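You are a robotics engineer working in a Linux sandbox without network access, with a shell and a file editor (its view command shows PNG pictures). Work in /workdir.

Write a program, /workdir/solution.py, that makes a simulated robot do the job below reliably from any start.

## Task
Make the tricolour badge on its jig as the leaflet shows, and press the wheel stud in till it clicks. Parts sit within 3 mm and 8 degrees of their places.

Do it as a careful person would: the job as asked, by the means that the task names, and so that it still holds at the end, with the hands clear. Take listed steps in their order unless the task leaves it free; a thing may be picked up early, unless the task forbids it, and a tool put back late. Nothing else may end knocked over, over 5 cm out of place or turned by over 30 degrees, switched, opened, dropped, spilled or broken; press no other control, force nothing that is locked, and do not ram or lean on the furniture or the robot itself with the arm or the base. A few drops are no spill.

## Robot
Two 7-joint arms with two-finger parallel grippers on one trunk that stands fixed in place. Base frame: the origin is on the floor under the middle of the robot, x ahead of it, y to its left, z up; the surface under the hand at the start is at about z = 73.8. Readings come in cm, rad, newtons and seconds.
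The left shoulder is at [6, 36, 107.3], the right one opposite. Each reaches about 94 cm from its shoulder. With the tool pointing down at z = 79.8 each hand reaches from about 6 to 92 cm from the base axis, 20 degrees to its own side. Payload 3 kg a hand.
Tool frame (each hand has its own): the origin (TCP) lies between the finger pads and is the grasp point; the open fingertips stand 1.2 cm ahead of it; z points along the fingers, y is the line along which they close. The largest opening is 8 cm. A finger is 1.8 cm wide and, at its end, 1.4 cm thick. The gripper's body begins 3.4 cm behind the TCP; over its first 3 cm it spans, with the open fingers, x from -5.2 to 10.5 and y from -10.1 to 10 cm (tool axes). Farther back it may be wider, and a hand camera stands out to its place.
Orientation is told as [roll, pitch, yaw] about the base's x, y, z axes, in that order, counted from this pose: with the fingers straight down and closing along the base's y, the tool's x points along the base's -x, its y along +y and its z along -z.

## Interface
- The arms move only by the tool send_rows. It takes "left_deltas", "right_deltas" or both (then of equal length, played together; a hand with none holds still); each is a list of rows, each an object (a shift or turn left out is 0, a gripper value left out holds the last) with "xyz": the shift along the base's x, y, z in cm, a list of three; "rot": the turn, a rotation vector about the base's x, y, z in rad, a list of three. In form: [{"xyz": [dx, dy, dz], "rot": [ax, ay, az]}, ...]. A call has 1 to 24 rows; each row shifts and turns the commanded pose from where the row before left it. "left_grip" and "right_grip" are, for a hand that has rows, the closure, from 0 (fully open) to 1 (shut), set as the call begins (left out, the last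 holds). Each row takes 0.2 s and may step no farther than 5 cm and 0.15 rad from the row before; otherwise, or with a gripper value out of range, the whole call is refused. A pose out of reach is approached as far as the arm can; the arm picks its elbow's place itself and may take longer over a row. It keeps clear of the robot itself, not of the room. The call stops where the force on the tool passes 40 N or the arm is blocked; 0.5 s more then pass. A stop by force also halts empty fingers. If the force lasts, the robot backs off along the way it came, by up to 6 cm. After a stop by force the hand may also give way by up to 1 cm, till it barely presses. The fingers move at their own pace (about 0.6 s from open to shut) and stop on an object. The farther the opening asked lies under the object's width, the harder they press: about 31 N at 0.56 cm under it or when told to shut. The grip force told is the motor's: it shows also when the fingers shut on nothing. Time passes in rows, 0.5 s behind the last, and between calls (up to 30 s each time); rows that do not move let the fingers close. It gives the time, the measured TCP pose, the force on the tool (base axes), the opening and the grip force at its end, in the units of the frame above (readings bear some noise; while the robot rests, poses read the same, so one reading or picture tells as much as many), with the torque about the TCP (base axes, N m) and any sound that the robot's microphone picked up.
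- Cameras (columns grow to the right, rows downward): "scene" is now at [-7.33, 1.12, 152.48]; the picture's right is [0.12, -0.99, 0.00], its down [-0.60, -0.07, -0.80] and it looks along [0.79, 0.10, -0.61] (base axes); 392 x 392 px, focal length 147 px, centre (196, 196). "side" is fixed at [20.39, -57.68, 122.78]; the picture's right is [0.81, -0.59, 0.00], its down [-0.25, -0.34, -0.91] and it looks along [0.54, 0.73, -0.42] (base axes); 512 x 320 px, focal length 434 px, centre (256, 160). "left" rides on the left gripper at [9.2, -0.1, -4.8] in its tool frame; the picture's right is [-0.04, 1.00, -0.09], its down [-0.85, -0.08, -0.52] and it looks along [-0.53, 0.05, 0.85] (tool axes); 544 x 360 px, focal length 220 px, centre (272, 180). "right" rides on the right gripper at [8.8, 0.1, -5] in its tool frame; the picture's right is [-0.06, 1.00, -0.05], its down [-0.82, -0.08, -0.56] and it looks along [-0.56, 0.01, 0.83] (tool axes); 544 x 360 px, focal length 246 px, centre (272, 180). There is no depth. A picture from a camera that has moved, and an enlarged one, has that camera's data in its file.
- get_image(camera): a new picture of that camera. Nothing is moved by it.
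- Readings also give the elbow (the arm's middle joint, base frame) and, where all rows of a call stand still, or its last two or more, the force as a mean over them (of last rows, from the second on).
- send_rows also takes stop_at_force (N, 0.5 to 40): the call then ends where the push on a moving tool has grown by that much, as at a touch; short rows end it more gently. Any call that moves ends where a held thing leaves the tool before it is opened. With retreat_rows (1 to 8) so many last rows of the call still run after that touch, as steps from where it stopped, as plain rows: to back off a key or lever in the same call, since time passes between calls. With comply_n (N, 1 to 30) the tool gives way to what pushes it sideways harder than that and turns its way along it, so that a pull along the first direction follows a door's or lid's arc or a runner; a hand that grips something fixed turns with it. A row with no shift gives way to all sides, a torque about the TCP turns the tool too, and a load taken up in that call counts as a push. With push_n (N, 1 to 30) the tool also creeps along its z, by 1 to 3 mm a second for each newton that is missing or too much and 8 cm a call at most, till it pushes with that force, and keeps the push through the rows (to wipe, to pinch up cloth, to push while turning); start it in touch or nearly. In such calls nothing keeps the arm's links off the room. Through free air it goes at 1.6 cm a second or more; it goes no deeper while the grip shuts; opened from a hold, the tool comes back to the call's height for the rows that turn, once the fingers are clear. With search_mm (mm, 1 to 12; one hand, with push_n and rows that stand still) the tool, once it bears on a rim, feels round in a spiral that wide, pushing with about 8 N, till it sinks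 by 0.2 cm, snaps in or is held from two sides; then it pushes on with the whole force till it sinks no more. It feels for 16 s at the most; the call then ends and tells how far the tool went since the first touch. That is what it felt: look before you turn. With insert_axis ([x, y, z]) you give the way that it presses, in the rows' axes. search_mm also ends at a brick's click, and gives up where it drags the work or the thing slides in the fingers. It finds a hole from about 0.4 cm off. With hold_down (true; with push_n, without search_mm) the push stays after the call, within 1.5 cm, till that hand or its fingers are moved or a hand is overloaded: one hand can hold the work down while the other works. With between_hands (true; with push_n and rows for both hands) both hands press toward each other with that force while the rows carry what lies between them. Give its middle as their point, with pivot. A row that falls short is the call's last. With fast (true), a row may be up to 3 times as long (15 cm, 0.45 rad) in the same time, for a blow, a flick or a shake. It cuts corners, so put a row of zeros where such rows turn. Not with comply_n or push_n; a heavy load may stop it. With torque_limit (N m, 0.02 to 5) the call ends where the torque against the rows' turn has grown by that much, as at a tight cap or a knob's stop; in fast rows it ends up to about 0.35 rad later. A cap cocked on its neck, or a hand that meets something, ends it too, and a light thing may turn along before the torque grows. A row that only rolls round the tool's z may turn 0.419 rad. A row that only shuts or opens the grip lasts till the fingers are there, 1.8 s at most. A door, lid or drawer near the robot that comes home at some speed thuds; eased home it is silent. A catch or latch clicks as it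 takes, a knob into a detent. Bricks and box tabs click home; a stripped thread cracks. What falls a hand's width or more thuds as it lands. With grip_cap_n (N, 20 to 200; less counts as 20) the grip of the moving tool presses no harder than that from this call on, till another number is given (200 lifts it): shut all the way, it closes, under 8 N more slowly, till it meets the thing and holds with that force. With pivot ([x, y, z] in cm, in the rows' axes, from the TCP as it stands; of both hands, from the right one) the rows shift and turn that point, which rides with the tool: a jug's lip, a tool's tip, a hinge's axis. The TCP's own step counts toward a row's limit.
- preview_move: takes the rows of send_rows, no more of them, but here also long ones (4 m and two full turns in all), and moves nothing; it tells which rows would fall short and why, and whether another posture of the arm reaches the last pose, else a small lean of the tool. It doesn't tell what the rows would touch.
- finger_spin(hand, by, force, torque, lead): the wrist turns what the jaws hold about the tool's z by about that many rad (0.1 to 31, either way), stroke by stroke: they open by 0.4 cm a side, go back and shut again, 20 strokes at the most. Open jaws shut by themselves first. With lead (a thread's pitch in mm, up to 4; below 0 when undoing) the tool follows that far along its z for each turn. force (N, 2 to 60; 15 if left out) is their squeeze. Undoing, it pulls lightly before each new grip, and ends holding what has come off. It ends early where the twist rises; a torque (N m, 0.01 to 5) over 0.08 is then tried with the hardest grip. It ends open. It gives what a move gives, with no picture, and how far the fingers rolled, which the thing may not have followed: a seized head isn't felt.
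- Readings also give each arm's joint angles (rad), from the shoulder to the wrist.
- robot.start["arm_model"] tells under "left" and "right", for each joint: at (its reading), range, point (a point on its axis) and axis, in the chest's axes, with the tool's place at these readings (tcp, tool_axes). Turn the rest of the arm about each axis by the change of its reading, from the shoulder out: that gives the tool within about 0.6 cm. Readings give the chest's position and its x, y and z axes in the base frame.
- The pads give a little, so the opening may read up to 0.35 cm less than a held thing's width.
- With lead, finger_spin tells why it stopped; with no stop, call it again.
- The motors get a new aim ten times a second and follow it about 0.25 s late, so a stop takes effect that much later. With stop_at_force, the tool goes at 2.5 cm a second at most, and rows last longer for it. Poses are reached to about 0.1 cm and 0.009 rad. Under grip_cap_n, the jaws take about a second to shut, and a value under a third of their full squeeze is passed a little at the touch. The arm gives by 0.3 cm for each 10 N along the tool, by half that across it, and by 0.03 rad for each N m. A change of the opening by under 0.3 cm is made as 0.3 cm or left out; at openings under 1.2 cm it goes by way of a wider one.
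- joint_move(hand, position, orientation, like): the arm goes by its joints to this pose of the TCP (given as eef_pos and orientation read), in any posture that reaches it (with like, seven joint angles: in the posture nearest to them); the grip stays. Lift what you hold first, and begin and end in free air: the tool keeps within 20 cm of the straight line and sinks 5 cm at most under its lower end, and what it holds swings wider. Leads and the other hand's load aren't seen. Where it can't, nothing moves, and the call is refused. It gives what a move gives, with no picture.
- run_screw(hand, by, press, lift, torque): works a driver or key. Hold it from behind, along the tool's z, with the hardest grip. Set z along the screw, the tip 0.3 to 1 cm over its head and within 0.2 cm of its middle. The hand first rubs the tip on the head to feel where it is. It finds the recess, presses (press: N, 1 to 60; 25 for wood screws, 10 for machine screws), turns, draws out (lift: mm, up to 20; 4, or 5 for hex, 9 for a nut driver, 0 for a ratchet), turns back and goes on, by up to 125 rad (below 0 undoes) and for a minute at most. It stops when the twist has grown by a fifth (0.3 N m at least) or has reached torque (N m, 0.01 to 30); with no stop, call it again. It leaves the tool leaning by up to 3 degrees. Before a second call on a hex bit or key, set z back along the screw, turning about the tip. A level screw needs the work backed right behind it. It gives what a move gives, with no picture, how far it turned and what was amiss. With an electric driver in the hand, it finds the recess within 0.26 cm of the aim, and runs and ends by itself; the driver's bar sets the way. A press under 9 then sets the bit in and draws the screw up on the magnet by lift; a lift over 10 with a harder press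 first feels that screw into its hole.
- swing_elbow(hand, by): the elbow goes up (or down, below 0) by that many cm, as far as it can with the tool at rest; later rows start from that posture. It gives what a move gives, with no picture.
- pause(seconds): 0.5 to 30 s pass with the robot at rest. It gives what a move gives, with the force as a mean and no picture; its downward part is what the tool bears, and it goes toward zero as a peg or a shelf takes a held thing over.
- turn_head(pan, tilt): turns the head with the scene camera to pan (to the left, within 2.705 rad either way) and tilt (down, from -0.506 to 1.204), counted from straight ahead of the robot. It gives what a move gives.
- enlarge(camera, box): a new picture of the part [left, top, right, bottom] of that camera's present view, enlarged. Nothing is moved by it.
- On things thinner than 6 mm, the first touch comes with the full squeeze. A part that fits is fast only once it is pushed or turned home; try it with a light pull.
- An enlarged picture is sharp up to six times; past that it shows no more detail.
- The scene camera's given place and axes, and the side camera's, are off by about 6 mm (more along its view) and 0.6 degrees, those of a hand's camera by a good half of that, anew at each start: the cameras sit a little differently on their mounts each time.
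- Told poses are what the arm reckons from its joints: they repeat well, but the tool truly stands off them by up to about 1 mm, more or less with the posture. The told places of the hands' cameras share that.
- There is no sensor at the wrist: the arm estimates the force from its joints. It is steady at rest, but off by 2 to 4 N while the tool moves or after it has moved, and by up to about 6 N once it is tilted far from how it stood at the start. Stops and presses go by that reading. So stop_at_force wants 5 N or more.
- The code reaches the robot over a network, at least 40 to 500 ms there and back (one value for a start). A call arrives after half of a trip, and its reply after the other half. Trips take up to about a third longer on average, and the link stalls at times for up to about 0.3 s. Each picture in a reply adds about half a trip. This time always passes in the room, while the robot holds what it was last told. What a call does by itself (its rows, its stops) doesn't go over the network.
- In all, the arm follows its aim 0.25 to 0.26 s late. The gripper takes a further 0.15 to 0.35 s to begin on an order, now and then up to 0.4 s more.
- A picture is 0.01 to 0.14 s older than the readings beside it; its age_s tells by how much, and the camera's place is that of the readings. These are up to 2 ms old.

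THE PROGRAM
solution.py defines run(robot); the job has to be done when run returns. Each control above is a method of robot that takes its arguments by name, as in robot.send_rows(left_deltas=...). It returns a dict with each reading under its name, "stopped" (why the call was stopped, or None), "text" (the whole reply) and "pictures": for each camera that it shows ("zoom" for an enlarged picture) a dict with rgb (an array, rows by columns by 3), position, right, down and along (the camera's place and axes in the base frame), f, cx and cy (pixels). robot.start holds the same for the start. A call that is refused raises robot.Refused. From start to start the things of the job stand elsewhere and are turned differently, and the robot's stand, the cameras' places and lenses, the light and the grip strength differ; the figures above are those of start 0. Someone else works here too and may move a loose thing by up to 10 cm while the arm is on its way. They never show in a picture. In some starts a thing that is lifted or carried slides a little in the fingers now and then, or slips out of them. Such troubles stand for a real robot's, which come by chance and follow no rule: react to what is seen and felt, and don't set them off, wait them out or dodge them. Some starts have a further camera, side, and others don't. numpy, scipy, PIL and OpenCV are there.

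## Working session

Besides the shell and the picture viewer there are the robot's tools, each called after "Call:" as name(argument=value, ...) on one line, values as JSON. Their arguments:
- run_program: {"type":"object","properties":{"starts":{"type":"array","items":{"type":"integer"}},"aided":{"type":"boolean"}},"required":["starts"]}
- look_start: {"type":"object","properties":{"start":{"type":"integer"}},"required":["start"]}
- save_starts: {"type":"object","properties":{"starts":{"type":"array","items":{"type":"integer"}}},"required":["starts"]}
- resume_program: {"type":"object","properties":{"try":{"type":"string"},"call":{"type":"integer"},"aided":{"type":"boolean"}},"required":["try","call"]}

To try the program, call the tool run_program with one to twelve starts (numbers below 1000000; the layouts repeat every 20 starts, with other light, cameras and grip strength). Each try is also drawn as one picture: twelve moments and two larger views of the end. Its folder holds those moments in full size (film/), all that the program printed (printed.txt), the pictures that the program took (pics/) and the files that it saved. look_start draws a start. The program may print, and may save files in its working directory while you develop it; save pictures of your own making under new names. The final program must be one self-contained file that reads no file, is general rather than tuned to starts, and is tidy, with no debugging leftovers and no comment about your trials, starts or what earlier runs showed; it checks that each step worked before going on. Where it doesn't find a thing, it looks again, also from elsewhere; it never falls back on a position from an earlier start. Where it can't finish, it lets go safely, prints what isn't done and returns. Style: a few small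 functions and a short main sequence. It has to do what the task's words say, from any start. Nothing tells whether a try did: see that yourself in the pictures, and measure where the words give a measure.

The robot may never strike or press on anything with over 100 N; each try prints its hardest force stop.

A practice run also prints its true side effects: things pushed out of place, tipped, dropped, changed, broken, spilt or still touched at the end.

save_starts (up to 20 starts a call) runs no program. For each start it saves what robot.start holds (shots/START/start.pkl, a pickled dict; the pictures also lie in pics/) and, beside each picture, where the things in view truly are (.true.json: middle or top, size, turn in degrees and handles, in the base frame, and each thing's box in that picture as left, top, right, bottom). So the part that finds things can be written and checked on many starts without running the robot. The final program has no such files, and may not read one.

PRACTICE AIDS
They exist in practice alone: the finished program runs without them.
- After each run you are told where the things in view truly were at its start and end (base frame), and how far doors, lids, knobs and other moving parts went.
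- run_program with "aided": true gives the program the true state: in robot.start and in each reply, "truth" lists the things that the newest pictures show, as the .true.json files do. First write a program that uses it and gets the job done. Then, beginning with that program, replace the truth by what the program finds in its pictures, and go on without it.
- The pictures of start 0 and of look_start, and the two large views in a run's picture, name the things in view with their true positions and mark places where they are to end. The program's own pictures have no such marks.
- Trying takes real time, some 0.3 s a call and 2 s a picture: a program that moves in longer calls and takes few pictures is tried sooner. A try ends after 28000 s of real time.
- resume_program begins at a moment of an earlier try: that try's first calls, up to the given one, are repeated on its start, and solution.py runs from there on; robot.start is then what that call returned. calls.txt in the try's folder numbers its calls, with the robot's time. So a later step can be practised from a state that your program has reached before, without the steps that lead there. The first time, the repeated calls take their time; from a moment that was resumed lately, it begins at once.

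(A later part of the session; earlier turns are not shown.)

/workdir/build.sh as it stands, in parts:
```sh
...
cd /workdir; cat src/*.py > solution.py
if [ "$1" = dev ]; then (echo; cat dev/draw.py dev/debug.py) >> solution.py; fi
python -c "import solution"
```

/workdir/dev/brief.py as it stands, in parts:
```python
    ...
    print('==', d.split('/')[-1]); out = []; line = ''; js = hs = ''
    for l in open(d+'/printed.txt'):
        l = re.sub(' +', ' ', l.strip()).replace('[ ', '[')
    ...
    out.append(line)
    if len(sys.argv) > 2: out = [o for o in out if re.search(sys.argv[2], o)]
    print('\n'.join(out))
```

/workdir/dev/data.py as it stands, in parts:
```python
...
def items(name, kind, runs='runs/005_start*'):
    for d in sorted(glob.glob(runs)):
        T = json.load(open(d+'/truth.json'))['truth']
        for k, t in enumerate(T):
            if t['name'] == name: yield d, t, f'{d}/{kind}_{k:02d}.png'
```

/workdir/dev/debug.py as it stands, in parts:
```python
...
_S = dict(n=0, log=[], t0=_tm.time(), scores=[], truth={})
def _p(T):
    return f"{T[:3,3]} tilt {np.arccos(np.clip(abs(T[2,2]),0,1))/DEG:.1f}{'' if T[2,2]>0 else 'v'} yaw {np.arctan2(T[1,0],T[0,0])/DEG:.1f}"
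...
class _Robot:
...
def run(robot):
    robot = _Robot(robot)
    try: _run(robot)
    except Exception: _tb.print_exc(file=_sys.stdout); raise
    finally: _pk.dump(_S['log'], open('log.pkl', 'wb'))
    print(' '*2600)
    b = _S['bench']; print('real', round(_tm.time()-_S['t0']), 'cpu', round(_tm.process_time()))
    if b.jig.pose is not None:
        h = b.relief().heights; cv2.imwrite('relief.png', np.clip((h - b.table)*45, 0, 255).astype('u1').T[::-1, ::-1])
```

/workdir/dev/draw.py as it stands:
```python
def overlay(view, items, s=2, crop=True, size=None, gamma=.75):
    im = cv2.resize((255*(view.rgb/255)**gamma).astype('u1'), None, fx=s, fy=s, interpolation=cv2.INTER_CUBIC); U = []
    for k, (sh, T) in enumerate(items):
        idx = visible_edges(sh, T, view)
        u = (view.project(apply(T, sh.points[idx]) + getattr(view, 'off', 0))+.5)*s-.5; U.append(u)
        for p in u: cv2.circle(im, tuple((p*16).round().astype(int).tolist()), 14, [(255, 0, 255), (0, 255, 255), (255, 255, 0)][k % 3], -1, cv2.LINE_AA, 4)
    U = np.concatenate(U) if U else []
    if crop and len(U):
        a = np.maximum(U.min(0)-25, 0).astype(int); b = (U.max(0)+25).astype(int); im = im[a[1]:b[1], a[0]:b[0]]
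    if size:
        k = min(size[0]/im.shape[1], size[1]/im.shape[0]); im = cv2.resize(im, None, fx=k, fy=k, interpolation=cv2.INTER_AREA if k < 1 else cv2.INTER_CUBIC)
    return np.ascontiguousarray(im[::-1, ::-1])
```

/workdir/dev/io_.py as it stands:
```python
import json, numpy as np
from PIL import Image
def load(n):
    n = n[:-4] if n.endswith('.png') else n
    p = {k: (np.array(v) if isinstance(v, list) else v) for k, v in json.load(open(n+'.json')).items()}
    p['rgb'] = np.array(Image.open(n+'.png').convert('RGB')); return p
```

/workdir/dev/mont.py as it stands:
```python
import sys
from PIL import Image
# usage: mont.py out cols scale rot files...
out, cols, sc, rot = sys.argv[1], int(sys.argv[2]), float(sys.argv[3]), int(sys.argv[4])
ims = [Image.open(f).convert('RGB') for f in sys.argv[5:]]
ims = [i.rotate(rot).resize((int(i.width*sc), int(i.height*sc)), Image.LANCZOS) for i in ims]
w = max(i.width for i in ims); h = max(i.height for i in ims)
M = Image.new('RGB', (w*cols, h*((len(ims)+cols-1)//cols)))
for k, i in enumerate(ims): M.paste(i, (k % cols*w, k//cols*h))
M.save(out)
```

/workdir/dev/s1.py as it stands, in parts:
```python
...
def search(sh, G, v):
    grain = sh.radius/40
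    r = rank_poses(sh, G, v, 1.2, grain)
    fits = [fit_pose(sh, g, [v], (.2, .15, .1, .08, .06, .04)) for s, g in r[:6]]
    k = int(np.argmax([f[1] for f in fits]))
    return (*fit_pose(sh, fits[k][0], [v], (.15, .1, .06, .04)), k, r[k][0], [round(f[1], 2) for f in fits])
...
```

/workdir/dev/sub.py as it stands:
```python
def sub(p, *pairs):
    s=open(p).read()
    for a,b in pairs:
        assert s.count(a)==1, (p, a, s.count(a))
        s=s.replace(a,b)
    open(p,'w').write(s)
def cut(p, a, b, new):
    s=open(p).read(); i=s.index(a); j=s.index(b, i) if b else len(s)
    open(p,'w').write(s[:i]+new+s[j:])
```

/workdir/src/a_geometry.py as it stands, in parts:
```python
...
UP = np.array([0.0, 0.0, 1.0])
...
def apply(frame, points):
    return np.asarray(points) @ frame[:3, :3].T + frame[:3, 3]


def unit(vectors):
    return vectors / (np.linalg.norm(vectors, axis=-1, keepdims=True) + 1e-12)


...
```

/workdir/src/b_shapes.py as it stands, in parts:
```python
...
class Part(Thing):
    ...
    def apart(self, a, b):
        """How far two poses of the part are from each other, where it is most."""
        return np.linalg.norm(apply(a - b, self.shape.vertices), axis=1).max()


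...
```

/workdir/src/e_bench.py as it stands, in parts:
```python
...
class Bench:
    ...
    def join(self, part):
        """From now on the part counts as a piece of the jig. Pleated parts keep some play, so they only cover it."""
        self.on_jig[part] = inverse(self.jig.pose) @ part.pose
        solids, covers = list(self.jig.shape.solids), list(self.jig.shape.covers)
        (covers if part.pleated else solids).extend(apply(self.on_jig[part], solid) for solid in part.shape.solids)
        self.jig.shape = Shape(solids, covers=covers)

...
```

Call:
run_program(starts=[25,26,27,28,29,30])

```text
start 25: the program ran to its end; ended at 488 s after 264 calls; force stops 0; side effects: none; picture: runs/013_start25/film.png
truly, at the start (base frame, cm): badge back middle [71.9, 15.3, 74.7], turned -101.0 degrees; badge tail middle [57.6, 25.4, 75.0], turned -92.0 degrees; badge tail middle [58.6, 15.8, 75.0], turned -87.0 degrees; badge tail middle [58.5, 20.7, 75.0], turned -86.0 degrees; pleated fan middle [52.2, -11.5, 75.2], turned -110.0 degrees; pleated fan middle [59.0, -11.5, 75.2], turned -120.0 degrees; pleated fan middle [65.8, -11.5, 75.2], turned -113.0 degrees; large rosette middle [52.8, -24.7, 74.7], turned 97.0 degrees; small rosette middle [62.2, -27.4, 73.8], turned -177.0 degrees; wheel stud middle [68.4, -23.2, 75.1], turned 127.0 degrees; rosette board middle [59.2, -16.3, 74.9], turned -90.0 degrees; tail board middle [62.6, 20.9, 73.9], turned -87.0 degrees; badge jig middle [62.2, 2.9, 75.2], turned -89.0 degrees; white t-shirt middle [65.2, -53.3, 76.9], its own corners (two of the hem, then the upper outer ends) [[65.3, -47.1, 73.6], [65.6, -53.4, 73.6], [55.7, -57.1, 73.6], [73.1, -48.5, 73.6]], the middle of its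 top edge [64.7, -62.3, 73.8], 19% lying open; laundry tray middle [64.6, -53.2, 75.8], turned -91.0 degrees; badge leaflet middle [89.4, 5.4, 86.3], turned -89.0 degrees
truly, at the end (base frame, cm): badge back middle [66.8, 2.9, 76.9], turned -89.0 degrees; badge tail middle [59.8, 5.9, 76.9], turned -103.0 degrees; badge tail middle [59.2, 2.8, 76.9], turned -89.0 degrees; badge tail middle [59.9, -0.2, 76.9], turned -75.0 degrees; pleated fan middle [66.2, 0.9, 77.6], turned 149.0 degrees; pleated fan middle [69.8, 3.0, 77.6], turned -89.0 degrees; pleated fan middle [66.1, 5.0, 77.6], turned 30.0 degrees; large rosette middle [67.4, 2.9, 78.0], turned 90.0 degrees; small rosette middle [67.4, 3.0, 78.7], turned -180.0 degrees; wheel stud middle [67.4, 2.9, 78.5], turned -124.0 degrees; white t-shirt middle [65.2, -53.3, 76.9], its own corners (two of the hem, then the upper outer ends) [[65.3, -47.1, 73.6], [65.6, -53.4, 73.6], [55.7, -57.1, 73.6], [73.1, -48.5, 73.6]], the middle of its top edge [64.7, -62.3, 73.8], 19% lying open; laundry tray middle [64.6, -53.2, 75.8], turned -91.0 degrees; tail board middle [62.6, 20.9, 73.9], turned -87.0 degrees; rosette board middle [59.1, -16.3, 74.9], turned -90.0 degrees; flag middle [70.0, 55.9, 74.9], its own corners [[67.1, 48.3, 73.5], [64.2, 58.0, 73.1], [64.8, 64.6, 73.1], [79.6, 52.4, 73.2]], 36% lying open
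                                                                                                                                                                                                                                                                                                                                                                                                                                                                                                                                                                                                                                                                                                                                                                                                                                                                                                                                                                                                                                                                                                                                                                                                                                                                                                                                                                                                                                                                                                                                                                                                                                                                                                                                                                                                                                                                                                                                                                                                                                                                                                                                                                                                                                                                                                                                                                                                                                                                                                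                                                                                   
real 536 cpu 99

start 26: the program crashed; ended at 55 s after 29 calls; force stops 0; side effects: none; picture: runs/013_start26/film.png
truly, at the start (base frame, cm): badge back middle [74.8, 22.0, 76.5], turned 77.0 degrees; badge tail middle [63.6, 16.1, 76.5], turned -78.0 degrees; badge tail middle [65.1, 11.6, 76.5], turned 85.0 degrees; badge tail middle [62.3, 21.3, 76.5], turned 105.0 degrees; pleated fan middle [64.1, -17.5, 76.7], turned -102.0 degrees; pleated fan middle [70.7, -18.9, 76.7], turned -137.0 degrees; pleated fan middle [77.4, -20.2, 76.7], turned -102.0 degrees; large rosette middle [76.7, -34.0, 76.0], turned -167.0 degrees; small rosette middle [65.7, -26.0, 76.2], turned 165.0 degrees; wheel stud middle [82.2, -20.2, 75.7], turned 37.0 degrees; rosette board middle [69.9, -23.6, 76.4], turned -102.0 degrees; tail board middle [67.9, 17.0, 75.4], turned -78.0 degrees; badge jig middle [69.0, -4.1, 76.7], turned -107.0 degrees; flag middle [74.5, 50.4, 76.4], its own corners [[72.2, 42.7, 75.0], [68.5, 52.1, 74.6], [68.5, 58.6, 74.6], [84.3, 47.8, 74.7]], 36% lying open; white t-shirt middle [79.3, -58.7, 78.4], its own corners (two of the hem, then the upper outer ends) [[78.8, -52.5, 75.1], [79.7, -58.8, 75.1], [70.2, -63.3, 75.0], [86.7, -53.3, 75.0]], the middle of its top edge [79.6, -67.8, 75.3], 19% lying open; laundry tray middle [78.7, -58.7, 77.3], turned -86.0 degrees
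truly, at the end (base frame, cm): badge back middle [74.8, 22.0, 76.5], turned 77.0 degrees; badge tail middle [63.6, 16.1, 76.5], turned -78.0 degrees; badge tail middle [65.1, 11.6, 76.5], turned 85.0 degrees; badge tail middle [62.3, 21.3, 76.5], turned 105.0 degrees; pleated fan middle [64.1, -17.5, 76.7], turned -102.0 degrees; pleated fan middle [70.7, -18.9, 76.7], turned -137.0 degrees; pleated fan middle [77.4, -20.2, 76.7], turned -102.0 degrees; large rosette middle [76.7, -34.0, 76.0], turned -167.0 degrees; small rosette middle [65.7, -26.0, 76.2], turned 165.0 degrees; wheel stud middle [82.2, -20.2, 75.7], turned 37.0 degrees; badge jig middle [69.0, -4.1, 76.7], turned -107.0 degrees; rosette board middle [69.9, -23.6, 76.4], turned -102.0 degrees; tail board middle [67.9, 17.0, 75.4], turned -78.0 degrees; badge leaflet middle [98.8, -4.2, 87.8], turned -88.0 degrees; flag middle [74.5, 50.4, 76.4], its own corners [[72.2, 42.7, 75.0], [68.5, 52.1, 74.6], [68.5, 58.6, 74.6], [84.3, 47.8, 74.7]], 36% lying open
obot)
         ~~~~^^^^^^^
  File "solution.py", line 1224, in run
    install(bench, part)
    ~~~~~~~^^^^^^^^^^^^^
  File "solution.py", line 1207, in install
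    find(bench, part)
    ~~~~^^^^^^^^^^^^^
  File "solution.py", line 930, in find
    if near and bench.note(thing, measure(bench, arm, thing, thing.pose, 3)) or spot(bench, arm, wide, thing, 0.2):
                                                                                ~~~~^^^^^^^^^^^^^^^^^^^^^^^^^^^^^^
  File "solution.py", line 915, in spot
    for guess in itertools.islice(propose(thing, wide, others, bench.table, least), 3):
                 ~~~~~~~~~~~~~~~~^^^^^^^^^^^^^^^^^^^^^^^^^^^^^^^^^^^^^^^^^^^^^^^^^^^^^
  File "solution.py", line 607, in propose
    places, rgb, sight = from_above(view, others, table + thing.level)
                         ~~~~~~~~~~^^^^^^^^^^^^^^^^^^^^^^^^^^^^^^^^^^^
  File "solution.py", line 602, in from_above
    return places, rgb / (np.percentile(table, 45, axis=0) + 1), sight
                          ~~~~~~~~~~~~~^^^^^^^^^^^^^^^^^^^
    return _quantile_unchecked(
        a, q, axis, out, overwrite_input, method, keepdims, weights)
    return _ureduce(a,
                    func=_quantile_ureduce_func,
    ...<5 lines>...
                    overwrite_input=overwrite_input,
                    method=method)
    r = func(a, **kwargs)
    result = _quantile(arr,
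                       quantiles=q,
    ...<2 lines>...
                       out=out,
                       weights=wgt)
    slices_having_nans = np.isnan(arr[-1, ...])
                                  ~~~^^^^^^^^^
IndexError: index -1 is out of bounds for axis 0 with size 0

start 27: the program ran to its end; ended at 518 s after 299 calls; force stops 0; side effects: none; picture: runs/013_start27/film.png
truly, at the start (base frame, cm): badge back middle [74.2, 24.4, 75.0], turned 96.0 degrees; badge tail middle [60.8, 23.9, 75.4], turned 68.0 degrees; badge tail middle [60.2, 19.3, 75.4], turned 64.0 degrees; badge tail middle [59.8, 14.0, 75.4], turned -94.0 degrees; pleated fan middle [49.8, -18.0, 75.6], turned -82.0 degrees; pleated fan middle [56.5, -17.2, 75.6], turned -82.0 degrees; pleated fan middle [63.1, -16.0, 75.6], turned -29.0 degrees; large rosette middle [48.4, -28.0, 75.2], turned 23.0 degrees; small rosette middle [58.5, -30.4, 75.0], turned -145.0 degrees; wheel stud middle [69.5, -26.1, 75.6], turned 24.0 degrees; tail board middle [64.4, 18.5, 74.4], turned -99.0 degrees; rosette board middle [57.3, -21.9, 75.3], turned -83.0 degrees; badge jig middle [63.1, -0.2, 75.6], turned -95.0 degrees; white t-shirt middle [60.8, -57.0, 77.3], its own corners (two of the hem, then the upper outer ends) [[61.4, -50.8, 74.0], [61.2, -57.2, 74.0], [51.0, -59.9, 74.0], [69.0, -53.0, 74.0]], the middle of its top edge [59.5, -66.0, 74.2], 19% lying open; badge leaflet middle [87.8, -13.1, 86.7], turned -91.0 degrees; laundry tray middle [60.2, -56.8, 76.2], turned -96.0 degrees
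truly, at the end (base frame, cm): badge back middle [67.6, -0.7, 77.3], turned -95.0 degrees; badge tail middle [61.1, 3.1, 77.4], turned -110.0 degrees; badge tail middle [60.2, 0.0, 77.4], turned -95.0 degrees; badge tail middle [60.5, -3.0, 77.4], turned -82.0 degrees; pleated fan middle [66.9, -2.7, 78.0], turned 145.0 degrees; pleated fan middle [67.2, 1.4, 78.0], turned 24.0 degrees; pleated fan middle [70.7, -0.9, 78.0], turned -94.0 degrees; large rosette middle [68.2, -0.8, 78.4], turned 21.0 degrees; small rosette middle [68.2, -0.8, 79.1], turned -148.0 degrees; wheel stud middle [68.3, -0.7, 78.9], turned -69.0 degrees; white t-shirt middle [60.8, -57.0, 77.3], its own corners (two of the hem, then the upper outer ends) [[61.4, -50.8, 74.0], [61.2, -57.2, 74.0], [51.0, -59.9, 74.0], [69.0, -53.0, 74.0]], the middle of its top edge [59.5, -66.0, 74.2], 19% lying open; rosette board middle [57.3, -21.9, 75.3], turned -82.0 degrees; laundry tray middle [60.2, -56.8, 76.2], turned -96.0 degrees; tail board middle [64.4, 18.5, 74.4], turned -99.0 degrees
                                                                                                                                                                                                                                                                                                                                                                                                                                                                                                                                                                                                                                                                                                                                                                                                                                                                                                                                                                                                                                                                                                                                                                                                                                                                                                                                                                        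                                                                                                                                                                                                                                                                                                                                                                                                                                                                                                                                                                                                                                                                                                                                                                                                                                                                                                                                                                                                                                                                                                                                                                                                           
real 572 cpu 93

start 28: the program ran to its end; ended at 858 s after 451 calls; force stops 0; side effects: none; picture: runs/013_start28/film.png
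truly, at the start (base frame, cm): badge back middle [83.3, 22.0, 75.7], turned 93.0 degrees; badge tail middle [63.9, 27.1, 76.9], turned -102.0 degrees; badge tail middle [65.8, 36.2, 76.9], turned -106.0 degrees; badge tail middle [65.2, 31.3, 76.9], turned -98.0 degrees; pleated fan middle [65.6, -5.4, 77.1], turned -105.0 degrees; pleated fan middle [72.1, -7.1, 77.1], turned -105.0 degrees; pleated fan middle [78.7, -8.9, 77.1], turned -105.0 degrees; large rosette middle [61.0, -12.4, 76.6], turned -110.0 degrees; small rosette middle [72.1, -19.1, 76.6], turned -37.0 degrees; wheel stud middle [86.5, -6.6, 75.8], turned -110.0 degrees; rosette board middle [71.1, -11.8, 76.8], turned -105.0 degrees; tail board middle [69.0, 30.3, 75.9], turned -104.0 degrees; badge jig middle [73.4, 10.1, 77.1], turned -105.0 degrees; white t-shirt middle [77.7, -45.4, 78.8], its own corners (two of the hem, then the upper outer ends) [[77.4, -39.2, 75.5], [78.1, -45.5, 75.5], [68.4, -49.7, 75.5], [85.2, -40.2, 75.5]], the middle of its top edge [77.7, -54.5, 75.7], 19% lying open; laundry tray middle [77.1, -45.3, 77.7], turned -88.0 degrees
truly, at the end (base frame, cm): badge back middle [77.8, 8.9, 78.8], turned -106.0 degrees; badge tail middle [72.0, 13.7, 78.9], turned -119.0 degrees; badge tail middle [70.6, 10.9, 78.9], turned -105.0 degrees; badge tail middle [70.4, 7.7, 78.9], turned -90.0 degrees; pleated fan middle [80.7, 8.1, 79.5], turned -105.0 degrees; pleated fan middle [76.6, 7.1, 79.5], turned 136.0 degrees; pleated fan middle [77.8, 11.1, 79.5], turned 12.0 degrees; large rosette middle [78.2, 8.8, 79.9], turned -105.0 degrees; small rosette middle [78.2, 8.8, 80.6], turned 2.0 degrees; wheel stud middle [86.5, -6.6, 75.8], turned -110.0 degrees; tail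 board middle [69.0, 30.3, 75.9], turned -104.0 degrees; white t-shirt middle [77.7, -45.4, 78.8], its own corners (two of the hem, then the upper outer ends) [[77.4, -39.2, 75.5], [78.1, -45.5, 75.5], [68.4, -49.7, 75.5], [85.2, -40.2, 75.5]], the middle of its top edge [77.7, -54.5, 75.7], 19% lying open
                                                                                                                                                                                                                                                                                                                                                                                                                                                                                                                                                                                                                                                                                                                                                                                                                                                                                                                                                                                                                                                                                                                                                                                                                                                                                                                                                                                                                                                                                                                                                                                                                                                                                                                                                                                                                                                                                                                                                                                                                                                                                                                                                                            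                                                                                                                                                                                                                                                                                                                                                                                                      
real 860 cpu 152

start 29: the program ran to its end; ended at 644 s after 371 calls; force stops 0; side effects: none; picture: runs/013_start29/film.png
truly, at the start (base frame, cm): badge back middle [80.3, 10.7, 75.3], turned 58.0 degrees; badge tail middle [69.9, 17.7, 75.6], turned -95.0 degrees; badge tail middle [69.8, 22.6, 75.6], turned 102.0 degrees; badge tail middle [69.0, 13.2, 75.6], turned 71.0 degrees; pleated fan middle [62.2, -15.1, 75.8], turned -102.0 degrees; pleated fan middle [68.9, -16.4, 75.8], turned -66.0 degrees; pleated fan middle [75.5, -17.9, 75.8], turned -102.0 degrees; large rosette middle [58.7, -30.2, 74.4], turned -122.0 degrees; small rosette middle [68.4, -26.2, 75.6], turned -102.0 degrees; wheel stud middle [75.1, -25.1, 75.7], turned -166.0 degrees; badge jig middle [69.8, -1.8, 75.8], turned -96.0 degrees; tail board middle [74.2, 17.3, 74.5], turned -95.0 degrees; rosette board middle [68.0, -21.2, 75.5], turned -102.0 degrees
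truly, at the end (base frame, cm): badge back middle [74.3, -2.2, 77.5], turned -95.0 degrees; badge tail middle [67.8, 1.4, 77.5], turned -110.0 degrees; badge tail middle [66.9, -1.4, 77.5], turned -96.0 degrees; badge tail middle [67.2, -4.6, 77.5], turned -82.0 degrees; pleated fan middle [62.2, -15.1, 75.8], turned -102.0 degrees; pleated fan middle [68.9, -16.4, 75.8], turned -66.0 degrees; pleated fan middle [75.5, -17.9, 75.8], turned -102.0 degrees; large rosette middle [58.7, -30.2, 74.4], turned -122.0 degrees; small rosette middle [68.4, -26.2, 75.6], turned -102.0 degrees; wheel stud middle [75.1, -25.1, 75.7], turned -166.0 degrees; white t-shirt middle [69.3, -58.1, 77.5], its own corners (two of the hem, then the upper outer ends) [[69.9, -52.0, 74.2], [69.7, -58.3, 74.2], [59.6, -61.1, 74.2], [77.5, -54.1, 74.2]], the middle of its top edge [68.1, -67.1, 74.4], 19% lying open; laundry tray middle [68.7, -58.0, 76.4], turned -96.0 degrees; rosette board middle [68.0, -21.2, 75.5], turned -102.0 degrees
                                                                                                                                                                                                                                                                                                                                                                                                                                                                                                                                                                                                                                                                                                                                                                                                                                                                                                                                                                                                                                                                                                                                                                                                                                                                                                                                                                                                                     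                                                                                                                                                                                                                                                                                                                                                                                                                                                                                                                                                                                                                                                                                                                                                                                                                                                                                                                                                                                                                                                                                                                                                              
real 496 cpu 48

start 30: the program ran to its end; ended at 628 s after 385 calls; force stops 0; side effects: none; picture: runs/013_start30/film.png
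truly, at the start (base frame, cm): badge back middle [79.0, 28.3, 75.4], turned -103.0 degrees; badge tail middle [62.9, 20.6, 76.0], turned -82.0 degrees; badge tail middle [62.4, 29.6, 75.7], turned -65.0 degrees; badge tail middle [62.6, 25.6, 76.0], turned 110.0 degrees; pleated fan middle [61.8, -6.6, 76.1], turned -94.0 degrees; pleated fan middle [68.6, -7.0, 76.1], turned -94.0 degrees; pleated fan middle [75.3, -7.2, 76.1], turned -47.0 degrees; large rosette middle [58.2, -18.8, 75.5], turned 17.0 degrees; small rosette middle [66.9, -14.4, 75.5], turned 177.0 degrees; wheel stud middle [78.1, -20.7, 76.1], turned 32.0 degrees; tail board middle [67.0, 25.7, 74.9], turned -85.0 degrees; rosette board middle [68.4, -11.8, 75.8], turned -94.0 degrees; badge jig middle [68.1, 8.7, 76.1], turned -88.0 degrees
truly, at the end (base frame, cm): badge back middle [72.7, 8.9, 77.8], turned -87.0 degrees; badge tail middle [65.7, 11.7, 77.9], turned -102.0 degrees; badge tail middle [65.2, 8.6, 77.9], turned -88.0 degrees; badge tail middle [66.0, 5.5, 77.9], turned -74.0 degrees; pleated fan middle [75.7, 9.1, 78.5], turned -87.0 degrees; pleated fan middle [72.2, 6.8, 78.5], turned 151.0 degrees; pleated fan middle [72.0, 11.0, 78.5], turned 33.0 degrees; large rosette middle [73.3, 8.9, 79.0], turned 15.0 degrees; small rosette middle [73.3, 8.8, 79.7], turned -178.0 degrees; wheel stud middle [70.1, -32.2, 74.8], turned -179.0 degrees; tail board middle [67.0, 25.7, 74.9], turned -85.0 degrees; white t-shirt middle [75.4, -47.2, 77.9], its own corners (two of the hem, then the upper outer ends) [[75.1, -41.0, 74.5], [75.8, -47.3, 74.5], [66.1, -51.4, 74.5], [83.0, -42.0, 74.5]], the middle of its top edge [75.4, -56.2, 74.7], 19% lying open; laundry tray middle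 [74.8, -47.1, 76.7], turned -88.0 degrees
                                                                                                                                                                                                                                                                                                                                                                                                                                                                                                                                                                                                                                                                                                                                                                                                                                                                                                                                                                                                                                                                                                                                                                                                                                                                                                                                                                                                                                                                                                                                                                                                                                                                                                                                                                                                                                                                                                                                                                                                                                                                                                                                                                                                                                                                                                                                                                                                                                                     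                                                                                                                             
real 565 cpu 110
```

```bash
cd /workdir && python dev/brief.py 013 'NONE|NOTSEAT|none|!!|i\(.*i\(|stud|real|Not done|Error|stop|j\.3'
```

```text
== 013_start25
[224] wheel stud right c3.65 #100:0.56 #102NONE(small rosette 0.33) #106:0.41 S(-.01,-.01,.22|0,0|j.44h.39) OK [259]F [-4.2, -1.7, 13.0]['heard: snap'] PRESS True
The badge is made and its stud has clicked in. jm
real 536 cpu 99
== 013_start26
IndexError: index -1 is out of bounds for axis 0 with size 0
IndexError: index -1 is out of bounds for axis 0 with size 0
== 013_start27
PLAN none wheel stud
[244] wheel stud right c7.50 #104:0.66
[256] wheel stud right c3.07 #105:0.67 S(-.14,-.04,.19|1,0|j.42h.51) OK jm [295]F [-3.5, 4.9, 12.6]['heard: snap'] PRESS True
The badge is made and its stud has clicked in.
real 572 cpu 93
== 013_start28
PLAN none back
[156] fan right c4.52 #64:0.65 [170]stop i(.10,.11,.61|1,-0|j.42) i(.11,.21,.54|0,2|j.38) [188]stop [195]stop i(-.05,.15,.60|1,0|j.48) [202]stop [209]stop i(.08,.29,.60|0,1|j.46) [215]stop !! it doesn't go in #99:0.55 #100:0.51
[231] fan left c0.89 #101NONE(fan 0.04) !! it isn't where it was #102:0.56 #103NONE(fan 0.04) #104:0.56
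PLAN none wheel stud
PLAN none wheel stud !! no hand can get at it #143:0.53 #144:0.59
PLAN none wheel stud
PLAN none wheel stud !! no hand can get at it #145:0.53 #146:0.63
PLAN none wheel stud
PLAN none wheel stud !! no hand can get at it #147:0.54 #148:0.6
PLAN none wheel stud
PLAN none wheel stud !! no hand can get at it #149:0.53 #150:0.6
PLAN none wheel stud
PLAN none wheel stud !! no hand can get at it #151:0.52 #152:0.57
PLAN none wheel stud
PLAN none wheel stud !! no hand can get at it #153:0.54 #154:0.6
PLAN none wheel stud
PLAN none wheel stud !! no hand can get at it #155:0.52 #156:0.59
PLAN none wheel stud
PLAN none wheel stud !! no hand can get at it #157:0.53 #158:0.64
PLAN none wheel stud
PLAN none wheel stud !! no hand can get at it #159:0.53 #160:0.61
PLAN none wheel stud
PLAN none wheel stud !! no hand can get at it #161:0.52 #162:0.61
PLAN none wheel stud
PLAN none wheel stud !! no hand can get at it #163:0.52 #164:0.6
PLAN none wheel stud
PLAN none wheel stud !! no hand can get at it #165:0.53 #166:0.56
PLAN none wheel stud
PLAN none wheel stud !! no hand can get at it #167:0.51 #168:0.6
PLAN none wheel stud
PLAN none wheel stud !! no hand can get at it #169:0.53 #170:0.61
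PLAN none wheel stud
PLAN none wheel stud !! no hand can get at it #171:0.53 #172:0.61
PLAN none wheel stud
PLAN none wheel stud !! no hand can get at it
Not done: the wheel stud isn't in its place.
real 860 cpu 152
== 013_start29
PLAN none back pv pv
[31] back left c1.83 #15:0.63 [39]the held thing left the tool; the commanded pose i !! the held thing left the tool; the commanded pose i #16:0.67 #17:0.53
[51] back left c5.26 #18:0.67 [59]the held thing left the tool; the commanded pose i !! the held thing left the tool; the commanded pose i #19:0.6 #20:0.5
[70] back right c2.22 #21:0.58 !! the fingers didn't get it #22:0.59 #23:0.52
PLAN none white tail
[178] orange tail left c0.06 #52:0.73 i(-.06,-.05,.02|6,-0|j.58) S(.05,.01,-.02|5,-1|j.57) NOTSEATED
[199] orange tail left c6.31 #61:0.78 i(-.11,-.00,.09|5,-1|j.54) S(.49,.06,-.44|1,-1|j.57) NOTSEATED
PLAN none orange tail
PLAN none orange tail !! no hand can get at it jm #70:0.55 #71:0.67 S(.14,-.04,-.03|5,-2|j.58) NOTSEATED
PLAN none orange tail
PLAN none orange tail !! no hand can get at it #74:0.53 #75:0.67 S(.14,-.03,-.03|4,-2|j.57) NOTSEATED
PLAN none orange tail
PLAN none orange tail !! no hand can get at it #78:0.53 #79:0.67 S(.14,-.03,-.04|5,-1|j.58) NOTSEATED
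PLAN none orange tail
PLAN none orange tail !! no hand can get at it #82:0.54 #83:0.67 S(.14,-.03,-.03|4,-2|j.57) NOTSEATED
PLAN none orange tail
PLAN none orange tail !! no hand can get at it #86:0.55 #87:0.66 S(.14,-.03,-.02|5,-1|j.57) NOTSEATED
PLAN none orange tail
PLAN none orange tail !! no hand can get at it #90:0.54 #91:0.67 S(-.00,-.07,.14|6,-2|j.57) NOTSEATED jm
[285] orange tail right c0.67 #94:0.61 !! the fingers didn't get it #95:0.51 jm #96:0.65 S(.16,.02,.01|4,-1|j.52) NOTSEATED
PLAN none orange tail
PLAN none orange tail !! no hand can get at it #99:0.5 #100:0.67 S(.17,.02,.00|4,-1|j.52) NOTSEATED
PLAN none orange tail
PLAN none orange tail !! no hand can get at it #103:0.52 #104:0.65 S(.18,.03,-.01|4,-1|j.52) NOTSEATED
PLAN none orange tail
PLAN none orange tail !! no hand can get at it #107:0.52 #108:0.66 S(.04,-.01,.16|5,-1|j.52) NOTSEATED
[334] orange tail left c1.71 #111:0.75 S(.17,.03,-.01|4,-1|j.52) NOTSEATED
PLAN none orange tail
PLAN none orange tail !! no hand can get at it #114:0.52 #115:0.66 S(.17,.03,-.01|4,-1|j.51) NOTSEATED
PLAN none orange tail
PLAN none orange tail !! no hand can get at it #118:0.51 #119:0.65 S(.01,-.02,.18|6,-1|j.52) NOTSEATED jm
[362] orange tail right c3.68 #122:0.6 !! the fingers didn't get it
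Not done: the orange tail isn't in its place.
real 496 cpu 48
== 013_start30
PLAN none green tail
[176] fan left c2.02 #74:0.66 [191]stop i(-.02,-.11,.73|0,-0|j.53) i(.11,.22,.04|0,1|j.56) S(.15,.09,-.08|0,0|j.52) OK
[249] wheel stud right c6.92 #109:0.65 [258]the held thing left the tool; the commanded pose i !! the held thing left the tool; the commanded pose i jm #110:0.62 #111NONE(wheel stud 0.34) #112:0.66
PLAN none wheel stud
PLAN none wheel stud !! no hand can get at it #113:0.62 #114:0.61
PLAN none wheel stud
PLAN none wheel stud !! no hand can get at it #115:0.62 #116:0.62
PLAN none wheel stud
PLAN none wheel stud !! no hand can get at it #117:0.62 #118:0.6
PLAN none wheel stud
PLAN none wheel stud !! no hand can get at it #119:0.61 #120:0.61
PLAN none wheel stud
PLAN none wheel stud !! no hand can get at it #121:0.62 #122:0.63
PLAN none wheel stud
PLAN none wheel stud !! no hand can get at it #123:0.61 #124:0.62
PLAN none wheel stud
PLAN none wheel stud !! no hand can get at it #125:0.6 #126:0.61
PLAN none wheel stud
PLAN none wheel stud !! no hand can get at it #127:0.61 #128:0.67
PLAN none wheel stud
PLAN none wheel stud !! no hand can get at it #129:0.59 #130:0.6
PLAN none wheel stud
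PLAN none wheel stud !! no hand can get at it #131:0.64 #132:0.62
PLAN none wheel stud
PLAN none wheel stud !! no hand can get at it #133:0.62 #134:0.62
PLAN none wheel stud
PLAN none wheel stud !! no hand can get at it #135:0.6 #136:0.62
PLAN none wheel stud
PLAN none wheel stud !! no hand can get at it #137:0.62 #138:0.62
PLAN none wheel stud
PLAN none wheel stud !! no hand can get at it #139:0.62 #140:0.62
PLAN none wheel stud
PLAN none wheel stud !! no hand can get at it
Not done: the wheel stud isn't in its place.
real 565 cpu 110
```

```bash
cd /workdir && python - <<'EOF'
exec(open('dev/sub.py').read())
sub('dev/debug.py', ("    print(' '*2600)\n", ""), ("    robot = _Robot(robot)\n", "    robot = _Robot(robot); _S['out'] = open('log.txt', 'w', buffering=1)\n"),
("def _p(T):", "import builtins as _bi\ndef print(*a, **k):\n    _bi.print(*a, **k, file=_S['out'])\n    if a and str(a[0]).startswith(('Not done', 'The badge')): _bi.print(*a)\ndef _p(T):"), ("file=_sys.stdout", "file=_S['out']"))
sub('dev/brief.py', ("open(d+'/printed.txt')", "open((glob.glob(d+'/log.txt') or [d+'/printed.txt'])[0])"),
("    print('\\n'.join(out))", """    seen = {}
    for o in out:
        k = re.sub(r'[-\\d.]+', '', o); seen[k] = seen.get(k, 0) + 1
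        if seen[k] == 1 or '!!' not in o and 'none' not in o: print(o[:330])
    rep = [n for k, n in seen.items() if n > 1 and '!!' in k]
    if rep: print('repeats', rep)"""),
("    if len(sys.argv) > 2: out = [o for o in out if re.search(sys.argv[2], o)]", "    if len(sys.argv) > 2: out = [o for o in out if re.search(sys.argv[2] if sys.argv[2] != '-' else r'NONE|NOTSEAT|!!|i\\(.*i\\(|real|Error|stop|j\\.3|PRESS F', o)]"))
EOF
head -22 runs/013_start26/printed.txt | cut -c1-140 | sed 's/  */ /g'; python dev/mont.py /tmp/m.png 2 0.45 0 runs/013_start28/relief.png runs/013_start30/relief.png; ls runs/013_start26/pics | grep png | head -30 | tr '\n' ' '
```

```text
 [1] t=1.0 left 1 rows {'grip_cap_n': 20, 'left_grip': 0.0} -> [ 62.82 25.54 107.31] F [0.2, -0.2, 0.1] gap 7.99 
calibrated left 0.36 [ 0.31 0.19 -0.11]
 [4] t=5.8 right 1 rows {'grip_cap_n': 20, 'right_grip': 0.0} -> [ 62.3 -26.8 102.91] F [0.7, 0.3, 0.2] gap 7.99 
calibrated right 0.42 [-0.01 0.13 0.56]
 #001 find/spot jig: [0.34 0.61] [74.05 -5.77 78.11] tilt 0.2 yaw -17.0 d [11.04 -3.36 0.95]
leaflet ['[47. 0.25 74.61] tilt 0.0 yaw 0.0']
 #002 survey/spot tail board: [0.37 0.37] [ 69.62 -25.58 74.54] tilt 0.0 yaw 168.4 d [ 0.12 0.17 -0.08]
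 #003 survey/spot fan: [0.12 0.51] [ 75.24 -19.74 76.29] tilt 0.0 yaw -11.6 d [-3.94 3.44 0.03]
 #004 survey/spot large rosette: [0.69] [ 76.72 -33.94 76.13] tilt 0.0 yaw -0.1 d [ 0.22 0.31 -0.4 ]
 #005 survey/spot small rosette: [0.67] [ 65.83 -26.03 76.07] tilt 13.5 yaw 3.4 d [ 0.08 -0.03 -0.46]
 #006 survey/spot wheel stud: [0.63] [ 83.25 -20.14 75.77] tilt 89.9 yaw -80.4 d [ 0.41 0.22 -1.14]
 #007 survey/spot green tail: [0.09 0.11] NONE [65.39 41.97 77.25] tilt 12.1 yaw 165.0 d [0.99 2.83 0.79]
 #008 survey/spot white tail: [0.1 0.13] NONE [79.28 43.31 74.21] tilt 3.5 yaw -3.3 d [ 5. -4.76 -2.25]
 #009 survey/spot orange tail: [0.02 0.09] NONE [79.64 43.65 73.94] tilt 12.1 yaw -90.3 d [ 3.98 -1.24 -2.52]
 #010 install/find jig: [0.68] [73.99 -5.67 78.07] tilt 0.1 yaw -16.9 d [-0.06 0.1 -0.04]
Traceback (most recent call last):
 File "solution.py", line 1307, in run
 try: _run(robot)
 ~~~~^^^^^^^
 File "solution.py", line 1224, in run
 install(bench, part)
 ~~~~~~~^^^^^^^^^^^^^
000_left.png 000_right.png 000_scene.png 000_side.png 003_zoom.png 007_zoom.png 010_zoom.png 011_zoom.png 015_zoom.png 016_zoom.png 017_zoom.png 019_zoom.png 020_zoom.png 021_zoom.png 025_zoom.png 026_zoom.png 028_zoom.png 029_zoom.png 033_zoom.png 034_zoom.png 037_zoom.png 
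```

View /tmp/m.png

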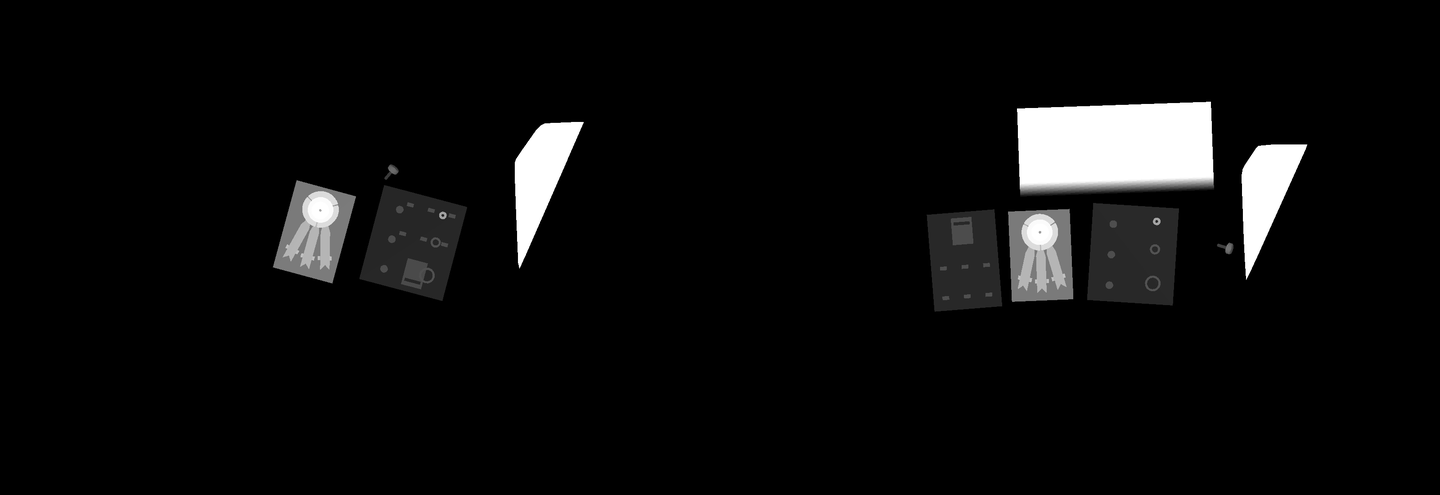

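```bash
cd /workdir; grep -c "log.txt" dev/debug.py; grep -E "#0(7[4-9]|8[0-6])|rel" runs/013_start30/printed.txt | grep -A19 "#074" | cut -c1-140 | sed 's/  */ /g'; python dev/mont.py /tmp/m.png 3 0.6 0 runs/013_start30/o077.jpg runs/013_start30/o078.jpg runs/013_start30/o083.jpg; python dev/mont.py /tmp/m2.png 3 0.9 180 runs/013_start26/pics/010_zoom.png $(ls runs/013_start28/pics/*zoom.png | sed -n 3p)  $(ls runs/013_start30/pics/*zoom.png | sed -n 3p); python dev/mont.py /tmp/m3.png 1 1 0 /tmp/m.png /tmp/m2.png
```

```text
1
 #074 move_part/pick fan: [0.66] [59.55 -6.38 75.81] tilt 0.0 yaw -3.7 d [0.08 0.02 0.15]
 #075 insert/check_hold fan: [0.57] [73.26 9.04 80.96] tilt 0.6 yaw 0.5 d [-0.07 0.21 0.09]
 #076 check_hold/check_jig jig: [0.47 0.48] [73.45 8.96 77.57] tilt 0.0 yaw 2.4 d [ 0.08 0.05 -0.01]
 rel [-0.18 0.01 2.69] [-0.4 0.34 -2.24] 
 #077 line_up/check_hold fan: [0.56] [73.48 8.91 79.44] tilt 0.2 yaw 2.4 d [-0.03 -0.07 -0.01]
 #078 check_hold/check_jig jig: [0.5 0.5] [73.42 8.91 77.59] tilt 0.1 yaw 2.4 d [-0.03 -0.05 0.02]
 rel [ 0.07 -0.01 1.16] [ 0.25 -0.06 -0.31] 
 #079 insert/check_hold fan: [0.56] [73.42 8.84 79.01] tilt 0.2 yaw 2.4 d [0.02 0.03 0.04]
 #080 check_hold/check_jig jig: [0.53] [73.44 8.94 77.59] tilt 0.1 yaw 2.3 d [ 0.02 0.03 -0. ]
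 rel [-0.02 -0.11 0.73] [ 0.31 -0. -0.33] 
 #081 line_up/check_hold fan: [0.56] [73.44 9.09 79.41] tilt 0.4 yaw 2.8 d [-0.04 0.02 -0.07]
 #082 check_hold/check_jig jig: [0.52] [73.43 8.93 77.56] tilt 0.1 yaw 2.3 d [-0.01 -0. -0.02]
 rel [0.02 0.16 1.15] [-0.29 0.09 0.15] 
 #083 insert/check_hold fan: [0.56] [73.54 9.14 78.31] tilt 0.3 yaw 3.3 d [ 0.09 0.08 -0.03]
 #084 check_hold/check_jig jig: [0.56] [73.43 8.93 77.58] tilt 0.2 yaw 2.2 d [ 0. -0. 0.02]
 rel [0.11 0.22 0.04] [0.49 0.02 0.71] 
 #085 install/on_seat fan: [0.55] [73.57 9. 78.19] tilt 0.0 yaw 3.2 d [ 0.14 0.06 -0.08]
 #086 on_seat/check_jig jig: [0.5 0.52] [73.41 8.91 77.59] tilt 0.2 yaw 2.5 d [-0.02 -0.02 0.02]
 rel [ 0.15 0.09 -0.08] [-0.09 -0.23 0.29] 
 rel [ 0.05 -0.08 2.49] [ 0.08 -0.2 -0.27] 
```

View /tmp/m3.png

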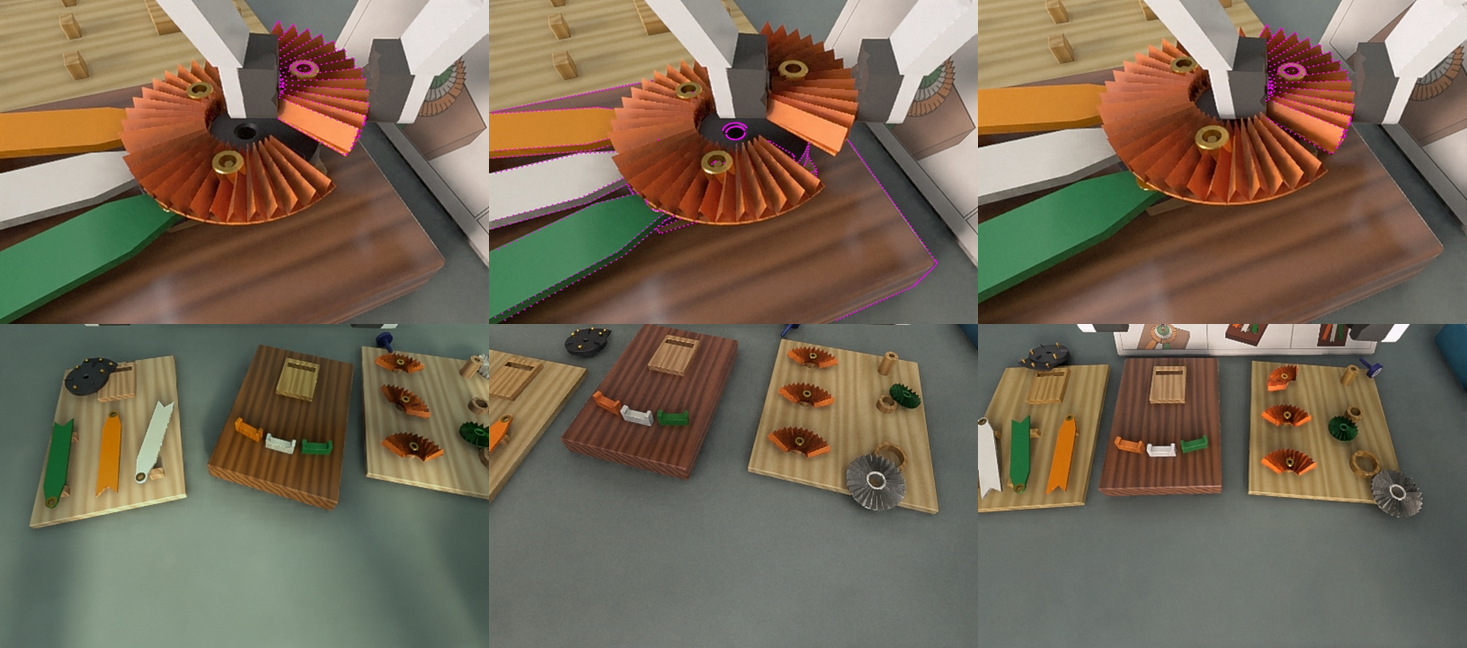

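```bash
cd /workdir && cat > dev/bias.py <<'EOF'
exec(open('/workdir/dev/replay.py').read())
R = {}
for d in sorted(sum((glob.glob(f'/workdir/runs/{a}_*') for a in sys.argv[1:]), [])):
    L = pickle.load(open(d+'/log.pkl', 'rb'))
    for i, e in enumerate(L):
        if e['who'][-1] != 'on_seat' or i < 3: continue
        p = PARTS[e['name']]
        def rel(k):
            e = L[k]; nx = [f for f in itertools.takewhile(lambda f: f['who'][-1] == 'check_jig', L[k+1:k+4])]
            j = [f for f in nx if f['name'] == 'jig']; h = [f for f in nx if f['name'] != 'jig']
            if not j: return
            if h: miss = e['T'][:3, 3] - h[0]['T'][:3, 3] - [0, 0, .7]
            else:
                seat = min((j[-1]['T'] @ s for s in p.seats), key=lambda s: p.apart(s, e['T'])); miss = apply(e['T'] - seat, p.anchor)
            f = unit((apply(e['T'], p.anchor) - e['cam'][:3, 3]) * [1, 1, 0])
            return np.array([miss @ f, miss @ np.cross(UP, f), miss[2]])
        name = e['name'].split()[-1] if 'tail' in e['name'] else e['name']
        r = rel(i)
        if r is not None and abs(r).max() < .4: R.setdefault((name, 'S'), []).append(r)
        k = max((k for k in range(i-4, i) if L[k]['who'] == ['insert', 'check_hold']), default=None)
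        r = rel(k) if k else None
        if r is not None and abs(r[:2]).max() < .4: R.setdefault((name, 'i'), []).append(r)
for k in sorted(R): a = np.array(R[k]); print(k, len(a), 'mean', a.mean(0), 'sd', a.std(0), 'fwd range', a[:, 0].min().round(2), a[:, 0].max().round(2))
EOF
python dev/bias.py 011 012 013
```

```text
('back', 'S') 11 mean [ 0.   -0.03 -0.02] sd [0.03 0.02 0.04] fwd range -0.05 0.03
('back', 'i') 10 mean [-0.02 -0.01  0.09] sd [0.03 0.02 0.04] fwd range -0.07 0.03
('fan', 'S') 27 mean [ 0.02 -0.01 -0.02] sd [0.07 0.04 0.06] fwd range -0.12 0.15
('fan', 'i') 27 mean [ 0.02 -0.01  0.1 ] sd [0.08 0.05 0.06] fwd range -0.12 0.26
('large rosette', 'S') 9 mean [-0.09 -0.    0.03] sd [0.06 0.05 0.03] fwd range -0.17 0.01
('large rosette', 'i') 8 mean [ 0.04 -0.    0.07] sd [0.03 0.04 0.05] fwd range -0.0 0.1
('small rosette', 'S') 10 mean [ 0.05 -0.   -0.03] sd [0.04 0.02 0.02] fwd range -0.03 0.11
('small rosette', 'i') 8 mean [ 0.1  -0.    0.09] sd [0.03 0.02 0.11] fwd range 0.07 0.16
('tail', 'S') 50 mean [ 0.07 -0.03  0.02] sd [0.07 0.04 0.08] fwd range -0.05 0.19
('tail', 'i') 36 mean [-0.   -0.02  0.11] sd [0.04 0.05 0.05] fwd range -0.11 0.06
('wheel stud', 'S') 13 mean [0.03 0.02 0.13] sd [0.1  0.03 0.06] fwd range -0.06 0.36
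('wheel stud', 'i') 1 mean [ 0.04 -0.    2.01] sd [0. 0. 0.] fwd range 0.04 0.04
```

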